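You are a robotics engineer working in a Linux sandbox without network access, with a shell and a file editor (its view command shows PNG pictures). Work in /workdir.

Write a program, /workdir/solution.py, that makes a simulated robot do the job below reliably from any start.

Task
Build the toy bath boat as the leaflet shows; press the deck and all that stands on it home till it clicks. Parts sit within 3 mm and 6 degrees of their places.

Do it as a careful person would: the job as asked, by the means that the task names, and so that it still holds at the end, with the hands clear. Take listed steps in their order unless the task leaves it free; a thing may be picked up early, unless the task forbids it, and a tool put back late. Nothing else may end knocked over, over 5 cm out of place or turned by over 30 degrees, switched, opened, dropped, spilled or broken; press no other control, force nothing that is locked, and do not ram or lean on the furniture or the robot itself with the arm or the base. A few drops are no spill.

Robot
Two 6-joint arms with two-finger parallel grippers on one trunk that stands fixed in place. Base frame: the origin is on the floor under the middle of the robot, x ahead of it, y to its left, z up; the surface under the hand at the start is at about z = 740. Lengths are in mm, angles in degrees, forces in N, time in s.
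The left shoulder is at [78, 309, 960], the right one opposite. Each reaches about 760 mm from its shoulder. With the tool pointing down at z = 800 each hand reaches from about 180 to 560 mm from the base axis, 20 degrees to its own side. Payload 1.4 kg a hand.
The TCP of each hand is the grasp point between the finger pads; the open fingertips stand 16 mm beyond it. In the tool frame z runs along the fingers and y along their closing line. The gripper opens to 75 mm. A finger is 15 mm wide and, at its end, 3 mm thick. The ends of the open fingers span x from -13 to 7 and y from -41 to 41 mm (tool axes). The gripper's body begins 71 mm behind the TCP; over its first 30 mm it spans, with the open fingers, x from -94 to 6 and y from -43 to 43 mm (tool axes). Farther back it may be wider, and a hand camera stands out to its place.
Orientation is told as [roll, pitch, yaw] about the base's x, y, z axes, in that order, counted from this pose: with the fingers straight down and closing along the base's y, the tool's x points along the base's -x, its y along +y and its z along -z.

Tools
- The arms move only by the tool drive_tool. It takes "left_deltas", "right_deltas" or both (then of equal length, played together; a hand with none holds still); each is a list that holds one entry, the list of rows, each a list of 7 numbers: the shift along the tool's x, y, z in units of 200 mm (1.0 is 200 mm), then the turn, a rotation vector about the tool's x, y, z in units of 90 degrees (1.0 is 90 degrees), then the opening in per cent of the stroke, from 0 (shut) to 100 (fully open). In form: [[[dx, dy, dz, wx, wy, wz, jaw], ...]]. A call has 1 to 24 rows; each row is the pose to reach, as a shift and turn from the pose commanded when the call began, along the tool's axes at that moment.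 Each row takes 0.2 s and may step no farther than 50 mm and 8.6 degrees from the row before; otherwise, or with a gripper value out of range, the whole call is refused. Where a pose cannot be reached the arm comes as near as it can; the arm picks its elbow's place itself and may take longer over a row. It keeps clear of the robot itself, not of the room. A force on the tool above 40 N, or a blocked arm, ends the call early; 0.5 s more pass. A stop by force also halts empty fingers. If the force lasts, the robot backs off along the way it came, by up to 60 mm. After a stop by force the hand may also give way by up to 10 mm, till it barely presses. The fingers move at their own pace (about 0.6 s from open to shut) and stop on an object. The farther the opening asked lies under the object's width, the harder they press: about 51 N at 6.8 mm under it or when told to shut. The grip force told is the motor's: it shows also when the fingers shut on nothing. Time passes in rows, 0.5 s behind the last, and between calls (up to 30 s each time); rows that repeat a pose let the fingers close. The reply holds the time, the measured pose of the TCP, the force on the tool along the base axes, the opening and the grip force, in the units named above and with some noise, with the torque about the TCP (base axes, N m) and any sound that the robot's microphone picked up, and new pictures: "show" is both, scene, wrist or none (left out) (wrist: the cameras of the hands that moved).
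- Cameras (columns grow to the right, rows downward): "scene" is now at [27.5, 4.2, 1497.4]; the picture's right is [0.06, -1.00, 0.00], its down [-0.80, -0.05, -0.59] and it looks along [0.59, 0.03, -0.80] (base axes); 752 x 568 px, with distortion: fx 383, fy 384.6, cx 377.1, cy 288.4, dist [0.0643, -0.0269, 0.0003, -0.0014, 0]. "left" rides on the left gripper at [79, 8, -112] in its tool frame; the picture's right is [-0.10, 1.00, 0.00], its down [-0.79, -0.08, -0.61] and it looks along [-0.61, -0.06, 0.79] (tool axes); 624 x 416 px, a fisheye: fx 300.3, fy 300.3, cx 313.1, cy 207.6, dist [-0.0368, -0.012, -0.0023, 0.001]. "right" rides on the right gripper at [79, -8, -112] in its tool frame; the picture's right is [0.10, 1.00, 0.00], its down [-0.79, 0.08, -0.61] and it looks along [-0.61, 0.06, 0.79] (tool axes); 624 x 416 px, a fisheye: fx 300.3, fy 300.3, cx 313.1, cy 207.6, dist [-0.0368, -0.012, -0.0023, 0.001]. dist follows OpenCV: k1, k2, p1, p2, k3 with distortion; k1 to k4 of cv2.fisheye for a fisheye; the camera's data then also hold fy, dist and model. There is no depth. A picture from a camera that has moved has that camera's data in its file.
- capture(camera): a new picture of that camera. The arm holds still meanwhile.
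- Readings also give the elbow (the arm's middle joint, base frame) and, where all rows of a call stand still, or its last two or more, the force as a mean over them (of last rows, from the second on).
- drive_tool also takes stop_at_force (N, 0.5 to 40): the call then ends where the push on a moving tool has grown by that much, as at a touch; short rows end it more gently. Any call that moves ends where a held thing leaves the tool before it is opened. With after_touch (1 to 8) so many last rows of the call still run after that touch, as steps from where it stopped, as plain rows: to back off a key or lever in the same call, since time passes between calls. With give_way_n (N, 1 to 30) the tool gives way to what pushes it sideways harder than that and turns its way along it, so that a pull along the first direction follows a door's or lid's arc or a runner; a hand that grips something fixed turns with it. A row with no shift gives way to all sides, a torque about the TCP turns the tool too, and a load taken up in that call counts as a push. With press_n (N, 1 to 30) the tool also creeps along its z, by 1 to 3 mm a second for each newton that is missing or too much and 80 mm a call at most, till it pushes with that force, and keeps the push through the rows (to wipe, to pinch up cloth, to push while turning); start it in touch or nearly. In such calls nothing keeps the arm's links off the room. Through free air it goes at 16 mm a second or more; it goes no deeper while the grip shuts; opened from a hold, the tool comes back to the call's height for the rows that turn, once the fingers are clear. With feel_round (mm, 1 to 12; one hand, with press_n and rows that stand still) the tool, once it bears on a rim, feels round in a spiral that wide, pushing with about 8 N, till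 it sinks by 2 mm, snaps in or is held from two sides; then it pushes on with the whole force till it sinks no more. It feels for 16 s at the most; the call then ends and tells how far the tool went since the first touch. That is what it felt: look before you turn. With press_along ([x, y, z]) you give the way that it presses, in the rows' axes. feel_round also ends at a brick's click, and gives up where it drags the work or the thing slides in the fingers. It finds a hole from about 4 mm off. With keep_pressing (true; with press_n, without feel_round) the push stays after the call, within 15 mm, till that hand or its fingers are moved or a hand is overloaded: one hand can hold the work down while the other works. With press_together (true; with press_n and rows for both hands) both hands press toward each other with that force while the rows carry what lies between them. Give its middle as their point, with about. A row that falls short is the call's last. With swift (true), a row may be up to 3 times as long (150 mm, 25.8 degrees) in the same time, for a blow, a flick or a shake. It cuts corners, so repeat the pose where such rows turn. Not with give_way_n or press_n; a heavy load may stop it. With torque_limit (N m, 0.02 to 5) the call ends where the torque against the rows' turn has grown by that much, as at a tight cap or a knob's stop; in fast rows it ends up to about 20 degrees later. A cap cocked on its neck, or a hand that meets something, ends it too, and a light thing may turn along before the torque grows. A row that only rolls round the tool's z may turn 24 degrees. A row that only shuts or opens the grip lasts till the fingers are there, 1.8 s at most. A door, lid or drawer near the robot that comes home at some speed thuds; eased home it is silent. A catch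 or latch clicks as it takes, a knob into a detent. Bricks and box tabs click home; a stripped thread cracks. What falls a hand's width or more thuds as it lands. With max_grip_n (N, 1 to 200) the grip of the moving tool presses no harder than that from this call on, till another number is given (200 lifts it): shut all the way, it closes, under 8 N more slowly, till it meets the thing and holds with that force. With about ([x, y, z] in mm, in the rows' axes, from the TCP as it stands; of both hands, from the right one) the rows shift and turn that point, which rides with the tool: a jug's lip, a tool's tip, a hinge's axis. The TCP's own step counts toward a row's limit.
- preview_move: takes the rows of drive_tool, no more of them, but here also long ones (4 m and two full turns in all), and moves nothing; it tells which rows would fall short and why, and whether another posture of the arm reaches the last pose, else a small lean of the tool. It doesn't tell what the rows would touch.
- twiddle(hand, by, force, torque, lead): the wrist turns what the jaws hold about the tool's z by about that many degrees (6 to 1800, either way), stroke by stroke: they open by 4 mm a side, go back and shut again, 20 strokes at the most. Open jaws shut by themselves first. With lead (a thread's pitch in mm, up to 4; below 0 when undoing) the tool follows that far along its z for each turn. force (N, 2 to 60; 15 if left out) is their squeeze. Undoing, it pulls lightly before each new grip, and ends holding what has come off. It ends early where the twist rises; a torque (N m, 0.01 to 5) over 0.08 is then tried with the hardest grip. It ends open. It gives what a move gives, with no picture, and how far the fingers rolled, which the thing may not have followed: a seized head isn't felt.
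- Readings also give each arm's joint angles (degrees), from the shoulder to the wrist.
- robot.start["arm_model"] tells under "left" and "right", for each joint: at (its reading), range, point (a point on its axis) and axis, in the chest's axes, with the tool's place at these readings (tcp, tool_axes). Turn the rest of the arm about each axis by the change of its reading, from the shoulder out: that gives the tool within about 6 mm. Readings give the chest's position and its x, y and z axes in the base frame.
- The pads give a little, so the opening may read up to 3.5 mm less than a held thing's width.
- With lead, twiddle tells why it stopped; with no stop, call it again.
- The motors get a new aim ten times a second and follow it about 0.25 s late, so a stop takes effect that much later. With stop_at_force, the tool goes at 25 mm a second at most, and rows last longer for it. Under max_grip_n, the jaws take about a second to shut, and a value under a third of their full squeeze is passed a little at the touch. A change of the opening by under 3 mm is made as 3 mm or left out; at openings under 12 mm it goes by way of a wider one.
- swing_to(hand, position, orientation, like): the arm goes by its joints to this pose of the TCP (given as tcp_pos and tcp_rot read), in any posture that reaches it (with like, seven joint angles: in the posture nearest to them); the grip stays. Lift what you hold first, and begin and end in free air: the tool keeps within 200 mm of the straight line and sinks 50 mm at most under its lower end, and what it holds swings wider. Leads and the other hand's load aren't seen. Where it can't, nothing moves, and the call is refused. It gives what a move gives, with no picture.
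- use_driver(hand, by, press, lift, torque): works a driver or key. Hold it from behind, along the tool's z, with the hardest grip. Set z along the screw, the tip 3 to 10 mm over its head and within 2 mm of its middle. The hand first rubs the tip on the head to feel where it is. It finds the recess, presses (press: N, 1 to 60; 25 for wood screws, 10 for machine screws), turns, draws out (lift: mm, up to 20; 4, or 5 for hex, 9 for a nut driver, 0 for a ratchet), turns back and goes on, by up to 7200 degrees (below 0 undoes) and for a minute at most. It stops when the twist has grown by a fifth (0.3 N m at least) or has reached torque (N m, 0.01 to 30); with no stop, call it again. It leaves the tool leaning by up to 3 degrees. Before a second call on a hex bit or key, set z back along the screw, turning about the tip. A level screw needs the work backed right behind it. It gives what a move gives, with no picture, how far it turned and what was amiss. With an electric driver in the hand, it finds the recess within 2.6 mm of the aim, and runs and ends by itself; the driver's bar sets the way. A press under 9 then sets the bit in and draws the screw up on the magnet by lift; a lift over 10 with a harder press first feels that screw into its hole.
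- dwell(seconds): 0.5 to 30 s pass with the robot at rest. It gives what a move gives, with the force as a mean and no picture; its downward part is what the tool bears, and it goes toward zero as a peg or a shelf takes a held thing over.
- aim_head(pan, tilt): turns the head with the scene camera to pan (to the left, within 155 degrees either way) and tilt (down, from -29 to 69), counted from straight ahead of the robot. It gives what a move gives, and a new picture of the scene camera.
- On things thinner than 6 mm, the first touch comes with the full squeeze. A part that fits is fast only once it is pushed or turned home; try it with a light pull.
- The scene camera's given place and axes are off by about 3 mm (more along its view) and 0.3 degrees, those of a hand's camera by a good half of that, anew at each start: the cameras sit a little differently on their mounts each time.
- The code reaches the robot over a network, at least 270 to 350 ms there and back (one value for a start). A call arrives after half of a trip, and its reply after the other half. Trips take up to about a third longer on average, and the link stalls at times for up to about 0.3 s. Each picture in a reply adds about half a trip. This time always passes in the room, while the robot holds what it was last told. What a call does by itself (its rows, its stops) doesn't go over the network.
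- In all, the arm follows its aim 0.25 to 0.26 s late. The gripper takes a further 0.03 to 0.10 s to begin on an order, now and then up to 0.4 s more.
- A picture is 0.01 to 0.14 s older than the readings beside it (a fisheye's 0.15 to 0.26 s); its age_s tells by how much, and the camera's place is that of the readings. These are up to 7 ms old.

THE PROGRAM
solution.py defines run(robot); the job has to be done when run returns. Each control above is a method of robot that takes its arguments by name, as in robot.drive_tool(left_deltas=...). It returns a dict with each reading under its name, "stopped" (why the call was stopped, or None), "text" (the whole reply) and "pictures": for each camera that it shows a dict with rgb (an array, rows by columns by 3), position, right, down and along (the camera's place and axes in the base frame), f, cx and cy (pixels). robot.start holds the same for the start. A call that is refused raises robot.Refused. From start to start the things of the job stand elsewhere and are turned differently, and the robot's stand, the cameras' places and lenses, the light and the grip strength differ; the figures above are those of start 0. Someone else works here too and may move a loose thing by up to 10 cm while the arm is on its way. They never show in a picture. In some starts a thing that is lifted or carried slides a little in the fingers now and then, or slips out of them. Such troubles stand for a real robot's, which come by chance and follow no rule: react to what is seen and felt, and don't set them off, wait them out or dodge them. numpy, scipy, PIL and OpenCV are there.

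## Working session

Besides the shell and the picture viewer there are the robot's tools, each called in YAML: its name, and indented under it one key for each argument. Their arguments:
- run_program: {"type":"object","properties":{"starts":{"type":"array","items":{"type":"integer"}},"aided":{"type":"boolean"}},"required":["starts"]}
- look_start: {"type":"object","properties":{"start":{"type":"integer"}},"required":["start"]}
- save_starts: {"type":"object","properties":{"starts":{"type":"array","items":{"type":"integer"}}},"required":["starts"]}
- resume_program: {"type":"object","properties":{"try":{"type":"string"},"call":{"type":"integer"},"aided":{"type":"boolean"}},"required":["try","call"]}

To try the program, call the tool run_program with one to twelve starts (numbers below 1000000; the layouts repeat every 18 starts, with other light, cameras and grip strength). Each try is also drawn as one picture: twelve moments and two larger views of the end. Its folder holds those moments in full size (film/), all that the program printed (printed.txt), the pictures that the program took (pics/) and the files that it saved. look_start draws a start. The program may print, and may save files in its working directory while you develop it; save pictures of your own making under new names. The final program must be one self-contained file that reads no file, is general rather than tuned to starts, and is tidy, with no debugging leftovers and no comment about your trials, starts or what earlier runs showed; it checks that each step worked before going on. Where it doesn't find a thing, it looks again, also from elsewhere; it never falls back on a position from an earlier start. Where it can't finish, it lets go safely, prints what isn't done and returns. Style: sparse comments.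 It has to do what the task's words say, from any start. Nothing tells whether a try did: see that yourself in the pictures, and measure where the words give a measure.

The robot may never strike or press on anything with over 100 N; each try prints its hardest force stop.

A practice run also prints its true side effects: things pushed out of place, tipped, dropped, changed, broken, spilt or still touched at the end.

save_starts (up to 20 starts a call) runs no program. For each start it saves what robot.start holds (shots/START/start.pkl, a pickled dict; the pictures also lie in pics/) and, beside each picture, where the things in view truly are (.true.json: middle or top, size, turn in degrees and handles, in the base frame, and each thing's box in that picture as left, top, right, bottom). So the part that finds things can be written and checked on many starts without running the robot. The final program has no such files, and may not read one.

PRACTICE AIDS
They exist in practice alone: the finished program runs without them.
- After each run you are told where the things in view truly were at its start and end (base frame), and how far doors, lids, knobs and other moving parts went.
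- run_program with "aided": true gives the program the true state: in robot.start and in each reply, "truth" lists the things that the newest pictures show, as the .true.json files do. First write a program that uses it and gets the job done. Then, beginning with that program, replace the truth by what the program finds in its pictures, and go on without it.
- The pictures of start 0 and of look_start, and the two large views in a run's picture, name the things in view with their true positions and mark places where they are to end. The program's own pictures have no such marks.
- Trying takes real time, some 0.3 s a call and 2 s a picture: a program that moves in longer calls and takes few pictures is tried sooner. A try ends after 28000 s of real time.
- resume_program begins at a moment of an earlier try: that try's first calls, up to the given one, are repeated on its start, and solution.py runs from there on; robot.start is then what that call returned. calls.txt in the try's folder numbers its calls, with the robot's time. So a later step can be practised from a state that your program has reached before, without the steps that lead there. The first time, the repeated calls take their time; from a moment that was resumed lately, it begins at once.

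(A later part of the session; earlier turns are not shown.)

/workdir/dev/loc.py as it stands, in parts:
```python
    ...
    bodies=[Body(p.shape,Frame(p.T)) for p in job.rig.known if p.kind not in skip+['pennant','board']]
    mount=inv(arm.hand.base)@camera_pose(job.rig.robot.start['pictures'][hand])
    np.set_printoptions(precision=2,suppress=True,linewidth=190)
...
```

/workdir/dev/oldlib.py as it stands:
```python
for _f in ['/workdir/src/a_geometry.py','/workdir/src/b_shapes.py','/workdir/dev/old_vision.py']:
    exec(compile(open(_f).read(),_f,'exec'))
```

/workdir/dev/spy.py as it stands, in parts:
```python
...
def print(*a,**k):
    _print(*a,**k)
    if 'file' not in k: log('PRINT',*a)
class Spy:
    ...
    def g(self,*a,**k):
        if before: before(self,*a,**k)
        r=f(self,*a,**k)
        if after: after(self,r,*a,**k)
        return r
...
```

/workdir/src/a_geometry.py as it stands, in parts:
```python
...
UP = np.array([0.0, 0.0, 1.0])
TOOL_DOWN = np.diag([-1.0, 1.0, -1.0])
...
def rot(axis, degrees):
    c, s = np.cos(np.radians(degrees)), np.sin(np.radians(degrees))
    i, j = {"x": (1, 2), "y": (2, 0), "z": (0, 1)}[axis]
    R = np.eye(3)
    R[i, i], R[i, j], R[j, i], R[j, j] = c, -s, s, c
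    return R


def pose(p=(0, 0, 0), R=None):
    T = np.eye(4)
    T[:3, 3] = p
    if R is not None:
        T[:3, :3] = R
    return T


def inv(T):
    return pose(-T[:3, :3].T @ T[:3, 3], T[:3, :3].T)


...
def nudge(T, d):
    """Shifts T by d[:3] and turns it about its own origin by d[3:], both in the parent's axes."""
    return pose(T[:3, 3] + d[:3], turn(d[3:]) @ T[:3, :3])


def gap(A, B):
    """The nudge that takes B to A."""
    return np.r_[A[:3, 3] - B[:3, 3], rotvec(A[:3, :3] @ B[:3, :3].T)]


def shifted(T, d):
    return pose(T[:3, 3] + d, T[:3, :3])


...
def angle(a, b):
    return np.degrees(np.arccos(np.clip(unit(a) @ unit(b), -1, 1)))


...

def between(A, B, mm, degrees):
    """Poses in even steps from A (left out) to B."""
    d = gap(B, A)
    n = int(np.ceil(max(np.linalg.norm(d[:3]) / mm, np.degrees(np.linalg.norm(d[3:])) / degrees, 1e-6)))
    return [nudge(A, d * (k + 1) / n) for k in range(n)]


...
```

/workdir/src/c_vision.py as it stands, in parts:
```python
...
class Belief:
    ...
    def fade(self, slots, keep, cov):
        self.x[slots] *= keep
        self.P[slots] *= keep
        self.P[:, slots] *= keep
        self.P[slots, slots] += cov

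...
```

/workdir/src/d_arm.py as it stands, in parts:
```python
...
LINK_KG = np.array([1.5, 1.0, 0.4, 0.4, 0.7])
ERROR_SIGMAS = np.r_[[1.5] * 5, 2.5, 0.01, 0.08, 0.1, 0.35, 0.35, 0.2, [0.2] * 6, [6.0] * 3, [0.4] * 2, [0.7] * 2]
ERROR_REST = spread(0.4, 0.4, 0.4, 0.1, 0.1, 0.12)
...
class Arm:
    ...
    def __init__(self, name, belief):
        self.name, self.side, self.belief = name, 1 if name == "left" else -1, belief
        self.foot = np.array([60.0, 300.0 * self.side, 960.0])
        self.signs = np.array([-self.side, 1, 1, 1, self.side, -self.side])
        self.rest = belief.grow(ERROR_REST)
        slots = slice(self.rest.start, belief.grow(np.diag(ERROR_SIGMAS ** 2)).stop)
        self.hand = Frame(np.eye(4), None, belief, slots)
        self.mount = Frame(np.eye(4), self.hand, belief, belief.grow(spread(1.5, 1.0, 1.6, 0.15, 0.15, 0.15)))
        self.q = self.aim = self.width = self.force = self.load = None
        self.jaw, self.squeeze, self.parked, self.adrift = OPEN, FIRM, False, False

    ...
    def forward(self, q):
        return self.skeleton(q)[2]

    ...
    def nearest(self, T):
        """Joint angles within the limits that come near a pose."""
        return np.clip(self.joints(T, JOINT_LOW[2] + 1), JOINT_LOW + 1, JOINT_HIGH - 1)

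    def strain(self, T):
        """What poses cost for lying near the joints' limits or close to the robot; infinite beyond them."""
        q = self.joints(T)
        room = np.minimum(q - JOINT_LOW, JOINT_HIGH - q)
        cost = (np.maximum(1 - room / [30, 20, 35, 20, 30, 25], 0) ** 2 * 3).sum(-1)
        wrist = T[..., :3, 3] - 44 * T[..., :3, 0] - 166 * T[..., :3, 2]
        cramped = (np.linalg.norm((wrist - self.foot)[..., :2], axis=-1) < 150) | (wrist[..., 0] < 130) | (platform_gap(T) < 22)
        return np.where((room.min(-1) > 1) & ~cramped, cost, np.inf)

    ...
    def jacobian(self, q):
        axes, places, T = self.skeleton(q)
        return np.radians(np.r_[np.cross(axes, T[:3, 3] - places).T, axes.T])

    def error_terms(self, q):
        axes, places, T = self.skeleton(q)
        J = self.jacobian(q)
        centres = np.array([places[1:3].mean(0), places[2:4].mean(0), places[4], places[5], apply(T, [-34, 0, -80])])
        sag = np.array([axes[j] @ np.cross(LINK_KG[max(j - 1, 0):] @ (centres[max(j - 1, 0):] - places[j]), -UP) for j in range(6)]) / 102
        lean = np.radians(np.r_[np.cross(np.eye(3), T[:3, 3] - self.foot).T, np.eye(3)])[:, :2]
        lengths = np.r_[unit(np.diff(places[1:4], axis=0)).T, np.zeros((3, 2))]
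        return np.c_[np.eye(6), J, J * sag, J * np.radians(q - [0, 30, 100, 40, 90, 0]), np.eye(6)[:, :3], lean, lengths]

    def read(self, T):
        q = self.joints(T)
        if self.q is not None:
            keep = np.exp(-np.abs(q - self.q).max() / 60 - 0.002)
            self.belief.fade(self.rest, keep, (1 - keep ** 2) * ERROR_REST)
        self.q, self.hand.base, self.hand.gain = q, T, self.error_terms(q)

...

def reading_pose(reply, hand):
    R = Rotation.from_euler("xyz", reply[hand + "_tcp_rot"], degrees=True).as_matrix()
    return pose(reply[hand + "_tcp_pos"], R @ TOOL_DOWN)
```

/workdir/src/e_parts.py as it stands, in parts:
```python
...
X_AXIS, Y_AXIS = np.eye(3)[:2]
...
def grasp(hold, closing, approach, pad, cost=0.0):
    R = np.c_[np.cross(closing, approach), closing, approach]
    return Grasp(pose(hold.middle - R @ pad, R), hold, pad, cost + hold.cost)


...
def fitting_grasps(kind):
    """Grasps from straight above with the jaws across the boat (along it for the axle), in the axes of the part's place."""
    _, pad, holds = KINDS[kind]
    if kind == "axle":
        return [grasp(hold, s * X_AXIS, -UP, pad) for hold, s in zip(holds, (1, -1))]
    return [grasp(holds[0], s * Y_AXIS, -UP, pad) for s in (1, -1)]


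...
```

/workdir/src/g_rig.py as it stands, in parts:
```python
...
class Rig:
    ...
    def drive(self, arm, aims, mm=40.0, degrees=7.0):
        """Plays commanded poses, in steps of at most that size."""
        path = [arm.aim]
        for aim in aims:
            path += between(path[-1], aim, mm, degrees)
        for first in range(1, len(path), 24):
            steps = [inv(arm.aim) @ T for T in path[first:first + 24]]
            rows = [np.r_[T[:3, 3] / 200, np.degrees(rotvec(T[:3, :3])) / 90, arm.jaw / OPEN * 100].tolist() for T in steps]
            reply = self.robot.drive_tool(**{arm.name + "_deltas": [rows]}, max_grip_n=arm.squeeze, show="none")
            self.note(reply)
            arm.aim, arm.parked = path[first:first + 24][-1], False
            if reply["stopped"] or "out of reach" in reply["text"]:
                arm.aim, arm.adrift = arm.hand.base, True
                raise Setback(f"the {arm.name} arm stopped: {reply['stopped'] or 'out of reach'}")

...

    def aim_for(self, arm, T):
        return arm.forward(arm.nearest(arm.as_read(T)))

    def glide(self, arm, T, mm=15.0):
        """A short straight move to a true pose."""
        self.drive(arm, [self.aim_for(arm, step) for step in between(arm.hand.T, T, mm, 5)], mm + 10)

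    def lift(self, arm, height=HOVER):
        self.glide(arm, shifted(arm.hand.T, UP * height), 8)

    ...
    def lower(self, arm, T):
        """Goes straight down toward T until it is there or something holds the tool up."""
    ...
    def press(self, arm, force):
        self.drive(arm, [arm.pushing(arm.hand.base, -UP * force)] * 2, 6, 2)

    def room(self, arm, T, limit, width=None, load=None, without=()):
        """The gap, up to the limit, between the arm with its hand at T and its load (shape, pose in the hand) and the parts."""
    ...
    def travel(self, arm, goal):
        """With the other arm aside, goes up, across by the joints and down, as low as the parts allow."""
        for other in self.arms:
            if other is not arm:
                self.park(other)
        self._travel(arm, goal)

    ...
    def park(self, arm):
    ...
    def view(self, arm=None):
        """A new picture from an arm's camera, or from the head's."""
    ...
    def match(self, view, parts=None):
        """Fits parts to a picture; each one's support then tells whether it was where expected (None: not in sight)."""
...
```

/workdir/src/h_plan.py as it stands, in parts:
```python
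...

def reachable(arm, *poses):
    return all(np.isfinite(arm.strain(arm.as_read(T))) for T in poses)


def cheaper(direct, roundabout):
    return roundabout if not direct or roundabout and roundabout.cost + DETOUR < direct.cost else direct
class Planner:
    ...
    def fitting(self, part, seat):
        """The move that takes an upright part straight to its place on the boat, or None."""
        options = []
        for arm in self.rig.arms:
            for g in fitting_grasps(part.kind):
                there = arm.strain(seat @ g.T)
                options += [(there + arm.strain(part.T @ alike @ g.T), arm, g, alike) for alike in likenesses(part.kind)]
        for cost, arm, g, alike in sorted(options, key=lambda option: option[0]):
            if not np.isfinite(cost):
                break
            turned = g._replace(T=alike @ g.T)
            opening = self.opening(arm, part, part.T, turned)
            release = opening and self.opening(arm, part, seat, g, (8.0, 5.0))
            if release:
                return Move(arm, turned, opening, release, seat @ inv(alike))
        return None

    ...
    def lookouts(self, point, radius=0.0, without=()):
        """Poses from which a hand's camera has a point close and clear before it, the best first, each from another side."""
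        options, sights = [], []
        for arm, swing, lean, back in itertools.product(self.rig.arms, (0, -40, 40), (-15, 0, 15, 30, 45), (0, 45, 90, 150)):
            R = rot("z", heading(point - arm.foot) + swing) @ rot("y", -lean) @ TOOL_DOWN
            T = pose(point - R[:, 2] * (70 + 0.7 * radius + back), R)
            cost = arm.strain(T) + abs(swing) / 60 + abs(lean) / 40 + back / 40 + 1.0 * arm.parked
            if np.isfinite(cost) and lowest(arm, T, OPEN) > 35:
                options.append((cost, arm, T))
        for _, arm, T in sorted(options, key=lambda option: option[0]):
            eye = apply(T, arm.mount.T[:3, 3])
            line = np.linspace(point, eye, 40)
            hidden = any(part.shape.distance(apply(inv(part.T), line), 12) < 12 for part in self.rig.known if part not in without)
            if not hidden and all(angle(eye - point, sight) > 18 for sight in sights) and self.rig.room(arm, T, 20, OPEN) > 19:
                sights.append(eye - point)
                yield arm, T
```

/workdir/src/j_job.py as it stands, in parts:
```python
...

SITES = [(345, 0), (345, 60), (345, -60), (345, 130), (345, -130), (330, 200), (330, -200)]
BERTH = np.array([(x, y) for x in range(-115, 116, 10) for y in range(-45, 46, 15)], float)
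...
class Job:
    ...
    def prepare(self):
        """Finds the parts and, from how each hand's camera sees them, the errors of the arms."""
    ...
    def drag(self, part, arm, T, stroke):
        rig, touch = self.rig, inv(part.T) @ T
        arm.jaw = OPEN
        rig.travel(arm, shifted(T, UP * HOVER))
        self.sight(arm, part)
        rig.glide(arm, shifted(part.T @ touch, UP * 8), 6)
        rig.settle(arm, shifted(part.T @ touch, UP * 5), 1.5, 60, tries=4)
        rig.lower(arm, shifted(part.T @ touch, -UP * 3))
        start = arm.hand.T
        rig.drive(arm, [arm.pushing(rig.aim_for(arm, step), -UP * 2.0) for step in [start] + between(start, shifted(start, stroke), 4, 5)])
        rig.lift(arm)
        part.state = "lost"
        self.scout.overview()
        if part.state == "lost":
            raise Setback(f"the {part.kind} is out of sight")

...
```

```bash
cd /workdir; python - <<'E'
p='src/d_arm.py'; s=open(p).read()
s=s.replace('''ERROR_SIGMAS = np.r_[[1.5] * 5, 2.5, 0.01, 0.08, 0.1, 0.35, 0.35, 0.2, [0.2] * 6, [6.0] * 3, [0.4] * 2, [0.7] * 2]''',
'''ERROR_SIGMAS = np.r_[0.5, 1.0, 0.6, 3.5, 1.0, 3.5, 0.01, 0.05, 0.1, 0.4, 0.4, 0.2, [0.2] * 6, [4.0] * 3, 0.3, 1.0, [0.7] * 2]
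# The readings make up for most of the shift that comes with a tilt of the wrist; mm for each degree.
MADE_UP = np.outer([3.9, 0, -0.6, 0, 0, 0], np.eye(6)[3])''')
s=s.replace('return np.c_[np.eye(6), J, J * sag,','return np.c_[np.eye(6), J + MADE_UP, J * sag,')
old=s[s.index('    def read(self, T):'):s.index('def reading_pose')]
new='''    def offsets(self, q):
        """How far the joints truly lie off these readings; this grows fast as the arm stretches."""
        return np.linalg.solve(self.jacobian(q), self.error_terms(q) @ self.belief.x[self.hand.slots])

    def read(self, T):
        q = self.nearest(T)
        if self.q is not None:
            keep = np.exp(-np.abs(q - self.q).max() / 60 - 0.002)
            self.belief.fade(self.rest, keep, (1 - keep ** 2) * ERROR_REST)
        self.q, self.reading, self.hand.gain = q, T, self.error_terms(q)
        true = T @ inv(self.forward(q)) @ self.forward(q + self.offsets(q))
        self.hand.base = nudge(true, -self.hand.gain @ self.belief.x[self.hand.slots])

    def solve(self, T):
        """The readings with which the tool truly is at T or as near as it safely gets, their offsets and the miss in mm."""
        reading = T
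        for _ in range(10):
            q = self.nearest(reading)
            while abs((offsets := self.offsets(q))[2]) > 21 and q[2] < 70:
                q += [0, -1, 2, -1, 0, 0]
            miss = gap(T, self.forward(q + offsets))
            reading = nudge(self.forward(q), miss)
            if np.linalg.norm(miss[:3]) < 0.1:
                break
        return q, offsets, np.linalg.norm(miss[:3]) + 100 * np.linalg.norm(miss[3:])

    def as_read(self, T):
        return self.forward(self.solve(T)[0])

    def reaches(self, *poses):
        return all(miss < 1 and np.isfinite(self.strain(self.forward(q), 0)) for q, _, miss in map(self.solve, poses))


'''
s=s.replace(old,new)
s=s.replace('''    def strain(self, T):''','''    def strain(self, T, margin=1.0):''').replace('(room.min(-1) > 1)','(room.min(-1) > margin)').replace('[30, 20, 35, 20, 30, 25]','[30, 20, 55, 20, 30, 25]')
s=s.replace('self.q = self.aim = self.width','self.q = self.reading = self.aim = self.width')
s=s.replace('''        return q, offsets, np.linalg.norm(miss[:3]) + 100 * np.linalg.norm(miss[3:])''','''        return q, np.linalg.norm(miss[:3]) + 100 * np.linalg.norm(miss[3:])''').replace('for q, _, miss in map','for q, miss in map').replace('safely gets, their offsets and the miss in mm','safely gets, and the miss in mm')
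open(p,'w').write(s)
p='src/g_rig.py'; s=open(p).read()
s=s.replace('arm.hand.base','arm.reading').replace('self.aim_for(arm, ','arm.as_read(')
s=s.replace('''    def aim_for(self, arm, T):
        return arm.forward(arm.nearest(arm.as_read(T)))

''','')
s=s.replace('''        """Plays commanded poses, in steps of at most that size."""
        path = [arm.aim]
        for aim in aims:
            path += between(path[-1], aim, mm, degrees)''','''        """Plays commanded poses, in steps of at most that size, and slowly enough for the joints' offsets to keep up."""
        path, offsets = [arm.aim], [arm.offsets(arm.nearest(T)) for T in [arm.aim] + aims]
        for aim, change in zip(aims, np.abs(np.diff(offsets, axis=0)).max(1)):
            path += between(path[-1], aim, mm, degrees, change / 0.65)''')
open(p,'w').write(s)
p='src/a_geometry.py'; s=open(p).read()
s=s.replace('def between(A, B, mm, degrees):','def between(A, B, mm, degrees, least=1):').replace('/ degrees, 1e-6)))','/ degrees, least, 1)))')
open(p,'w').write(s)
p='src/h_plan.py'; s=open(p).read()
s=s.replace('''def reachable(arm, *poses):
    return all(np.isfinite(arm.strain(arm.as_read(T))) for T in poses)


''','').replace('reachable(arm, ','arm.reaches(')
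s=s.replace('''if not hidden and all(angle(eye - point, sight) > 18 for sight in sights) and self''','''if not hidden and all(angle(eye - point, sight) > 18 for sight in sights) and arm.reaches(T) and self''')
open(p,'w').write(s)
p='src/j_job.py'; s=open(p).read()
s=s.replace('rig.aim_for(arm, ','arm.as_read(')
s=s.replace('SITES = [(345, 0), (345, 60), (345, -60), (345, 130), (345, -130), (330, 200), (330, -200)]','SITES = [(328, y) for y in (0, 50, -50, 100, -100, 150, -150, 200, -200)]')
open(p,'w').write(s)
p='src/e_parts.py'; s=open(p).read()
s=s.replace('''    return [grasp(holds[0], s * Y_AXIS, -UP, pad) for s in (1, -1)]''','''    turns = (0, 180, 45, -45) if kind in ("ring", "stack") else (0, 180)
    return [grasp(holds[0], rot("z", a) @ Y_AXIS * s, -UP, pad, abs(a) % 180 / 150) for a in turns for s in (-1,)]'''.replace(' * s','').replace(' for s in (-1,)','').replace('rot("z", a) @ Y_AXIS','rot("z", a) @ -Y_AXIS'))
open(p,'w').write(s)
p='src/h_plan.py'; s=open(p).read()
s=s.replace('there = arm.strain(seat @ g.T)','there = g.cost + arm.strain(seat @ g.T)')
open(p,'w').write(s)
p='dev/spy.py'; s=open(p).read()
s=s.replace('arm.hand.base','arm.reading')
open(p,'w').write(s)
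E
grep -n "hand.base\|aim_for" src/* ; sed -i 's/arm.hand.base)@camera/arm.reading)@camera/' dev/loc.py
cat > dev/exp5.py <<'E'
def run(robot):
    robot=Spy(robot); job=Job(robot); rig=job.rig; job.prepare(); out=[]
    arm=rig.arms[1]
    def snap(tag,upd=False):
        robot.dwell(seconds=2.5); v=rig.view(arm); pic=robot.pic
        out.append(dict(tag=tag,hand=arm.name,k=1,aim=arm.aim,pic=pic,t=robot.t,read=arm.reading,mount=arm.mount.T,est=arm.hand.T,F=arm.force))
        if upd: rig.match(v)
    for P in ((330,-150,860),(440,-40,850),(470,-250,850),(500,-300,800)):
        rig.travel(arm,pose(P,TOOL_DOWN)); snap('free',True)
    for P in ((500,-310),(420,-380)):
        T=pose((*P,760),rot('z',20)@TOOL_DOWN); arm.jaw=30
        rig.travel(arm,shifted(T,UP*20)); snap('free',True); rig.glide(arm,T); snap('free',True); rig.lower(arm,shifted(T,-UP*10)); snap('touch')
        for f in (6,12,18,24,30,35,39,42,1):
            try: rig.press(arm,f)
            except Setback as e: print(e)
            snap(f'press {f}'); print(f,arm.force,gap(arm.aim,arm.reading)[:3])
        rig.lift(arm); snap('lifted'); rig.park(arm); print(gap(arm.aim,arm.reading))
    pickle.dump(out,open('out.pkl','wb'))
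E
python build.py spy; cd dev; timeout 200 python fake.py 11 3;cd ..; python build.py spy exp5
```

```text
src/d_arm.py:122:        self.hand.base = nudge(true, -self.hand.gain @ self.belief.x[self.hand.slots])
2004 lines
11 [] ball:l10>10(0.8) cabi:r5>5(1.1) hull:r25>25(0.5) +l axle:l50>50p2(5.9) +l +l +l +l +l +l +r stac:r0>8(4.0) stac:r45>45(2.8) +r stac:r30>60(3.3) +r whee:l55>35p2(3.0) +l +r +r mast:r35>35(1.4) +r penn:r4>4(11.7) penn:r53>33p5(10.8) +r 17s
3 [] cabi:r0>0(0.8) hull:l0>0(0.0) ball:l25>25(1.2) +l +l +l +l +l ring:l50>50p2(4.1) +l +l +r stac:r8>0(4.0) stac:r30>60(3.1) +r DRAG-stack:l80 DRAG-stack:l80 DRAG-stack:l80 stac:l49>52p5(16.5) stac:l30>60(2.9) +l whee:l55>35p2(3.5) +l roof:l35>35p2(2.4) +l +r mast:r40>40(1.9) +r penn:r53>33p5(11.0) +r 51s
2024 lines
```

run_program:
  starts: [11]
  aided: true

```text
start 11: the program ran to its end; ended at 266 s after 121 calls; force stops 4, the hardest at 44 N; side effects: none; picture: runs/015_start11/film.png
truly, at the start (base frame, mm): red boat hull middle [463.0, 33.0, 760.0], turned -93.0 degrees; steel ballast block middle [360.0, 85.0, 749.0], turned 120.0 degrees; green paddle axle middle [673.0, 21.0, 765.0], turned -130.0 degrees; orange life ring middle [334.0, 306.0, 744.0], turned 9.0 degrees; orange life ring middle [556.0, 299.0, 744.0], turned 119.0 degrees; beige boat deck middle [554.0, 82.0, 757.0], turned -86.0 degrees; black bollard middle [411.0, 237.0, 748.0], turned -168.0 degrees; black bollard middle [310.0, 93.0, 748.0], turned 116.0 degrees; white cabin middle [309.0, -63.0, 758.0], turned -46.0 degrees; blue wheelhouse middle [465.0, 217.0, 753.0], turned 149.0 degrees; red roof middle [410.0, -138.0, 749.0], turned 161.0 degrees; green beacon middle [367.0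, -316.0, 749.0], turned -77.0 degrees; white mast middle [604.0, -132.0, 795.0], turned -70.0 degrees; blue pennant middle [509.0, -227.0, 744.0], turned 30.0 degrees; yellow smokestack middle [335.0, -266.0, 749.0], turned 109.0 degrees; yellow smokestack middle [466.0, -148.0, 749.0], turned 112.0 degrees
truly, at the end (base frame, mm): red boat hull middle [463.0, 33.0, 760.0], turned -93.0 degrees; steel ballast block middle [360.0, 85.0, 749.0], turned 120.0 degrees; green paddle axle middle [673.0, 21.0, 765.0], turned -130.0 degrees; orange life ring middle [334.0, 306.0, 744.0], turned 9.0 degrees; orange life ring middle [556.0, 299.0, 744.0], turned 119.0 degrees; beige boat deck middle [554.0, 82.0, 757.0], turned -86.0 degrees; black bollard middle [411.0, 237.0, 748.0], turned -168.0 degrees; black bollard middle [310.0, 93.0, 748.0], turned 116.0 degrees; white cabin middle [309.0, -63.0, 758.0], turned -46.0 degrees; blue wheelhouse middle [465.0, 217.0, 753.0], turned 149.0 degrees; red roof middle [410.0, -138.0, 749.0], turned 161.0 degrees; green beacon middle [367.0, -316.0, 749.0], turned -77.0 degrees; white mast middle [604.0, -132.0, 795.0], turned -70.0 degrees; blue pennant middle [509.0, -227.0, 744.0], turned 30.0 degrees; yellow smokestack middle [335.0, -266.0, 749.0], turned 109.0 degrees; yellow smokestack middle [466.0, -148.0, 749.0], turned 112.0 degrees
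6 [2.8 1.5 6.8] [ -0.1   2.2 -18.5]
12 [-2.3 -0.9 12.4] [ -2.3   3.  -36.9]
18 [-1.7 -0.8 19.3] [ -4.    4.6 -55.4]
24 [-3.5  1.2 24.4] [ -8.    6.2 -73.7]
30 [-4.4  0.3 30.5] [-10.5   7.1 -90.8]
the right arm stopped: stopped in row 4 (right hand): the arm was blocked (hand on something outside); the commanded pose is now the measured one
35 [8.  0.  4.3] [ 0.3 -0.3 -0. ]
the right arm stopped: stopped in row 20 (right hand): the force on the tool passed its limit at 41 N (the readings are from after the stop); the commanded pose is now the measured one
39 [4.6 0.2 0.8] [-0.4 -0.3  0.2]
the right arm stopped: stopped in row 22 (right hand): the force on the tool passed its limit at 44 N (the readings are from after the stop); the commanded pose is now the measured one
42 [5.6 0.  3.6] [-0.5 -0.1  0.4]
1 [0.4 1.1 2.4] [ 0.6  0.7 -2.9]
[ 0.4 -0.1  1.6 -0.   0.  -0. ]
6 [ 0.3 -0.3  5.4] [ -0.3   1.1 -13.3]
12 [-0.8  0.3 12.8] [ -0.3   4.1 -26.5]
18 [-1.8  0.4 16.9] [ -1.4   6.  -39.6]
24 [-0.9  0.3 25. ] [ -2.2   8.8 -52.5]
30 [-3.  -0.3 30.6] [ -4.1  10.8 -65. ]
35 [ 1.8 -0.3 35.3] [ -2.5  12.7 -71.8]
the right arm stopped: stopped in row 3 (right hand): the force on the tool passed its limit at 42 N (the readings are from after the stop); the commanded pose is now the measured one
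39 [ 1.6  0.3 -0.2] [-7.5 -0.7  3. ]
the right arm stopped: stopped in row 16 (right hand): the force on the tool passed its limit at 44 N (the readings are from after the stop); the commanded pose is now the measured one
42 [ 2.2 -0.6  0.9] [-7.1 -0.6  2.6]
1 [-0.3 -1.2  3.9] [-0.1  0.1 -1.5]
[ 0.3  0.1  1.  -0.   0.   0. ]
```

```bash
cd /workdir && wc -l src/* && ls dev runs
```

```text
  159 src/a_geometry.py
  216 src/b_shapes.py
  304 src/c_vision.py
  147 src/d_arm.py
  149 src/e_parts.py
  176 src/f_find.py
  201 src/g_rig.py
  213 src/h_plan.py
   92 src/i_scout.py
  266 src/j_job.py
 1923 total
dev:
__pycache__
all.sh
ba.py
data.py
dims.json
draw.py
errfit.py
exp1.py
exp2.py
exp3.py
exp4.py
exp5.py
fake.py
geo.py
grip.json
grip.py
kin.py
kin0.py
lib.py
loc.py
models.py
mont.py
mv.py
old_vision.py
oldlib.py
ov.py
spy.py
t1.py
t10.py
t11.py
t12.py
t13.py
t14.py
t15.py
t2.py
t20.py
t21.py
t22.py
t23.py
t24.py
t25.py
t3.py
t4.py
t5.py
t6.py
t7.py
t8.py
t9.py
truth.py
views.py

runs:
002_start3
003_start6
004_start10
004_start16
005_start1
006_start1
007_start1
008_start1
009_start10
010_start10
011_start0
011_start1
011_start2
011_start3
011_start4
011_start5
011_start6
011_start7
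011_start8
012_start10
012_start11
012_start2
012_start8
013_start11
014_start10
014_start11
014_start13
014_start17
014_start6
014_start8
015_start11
```

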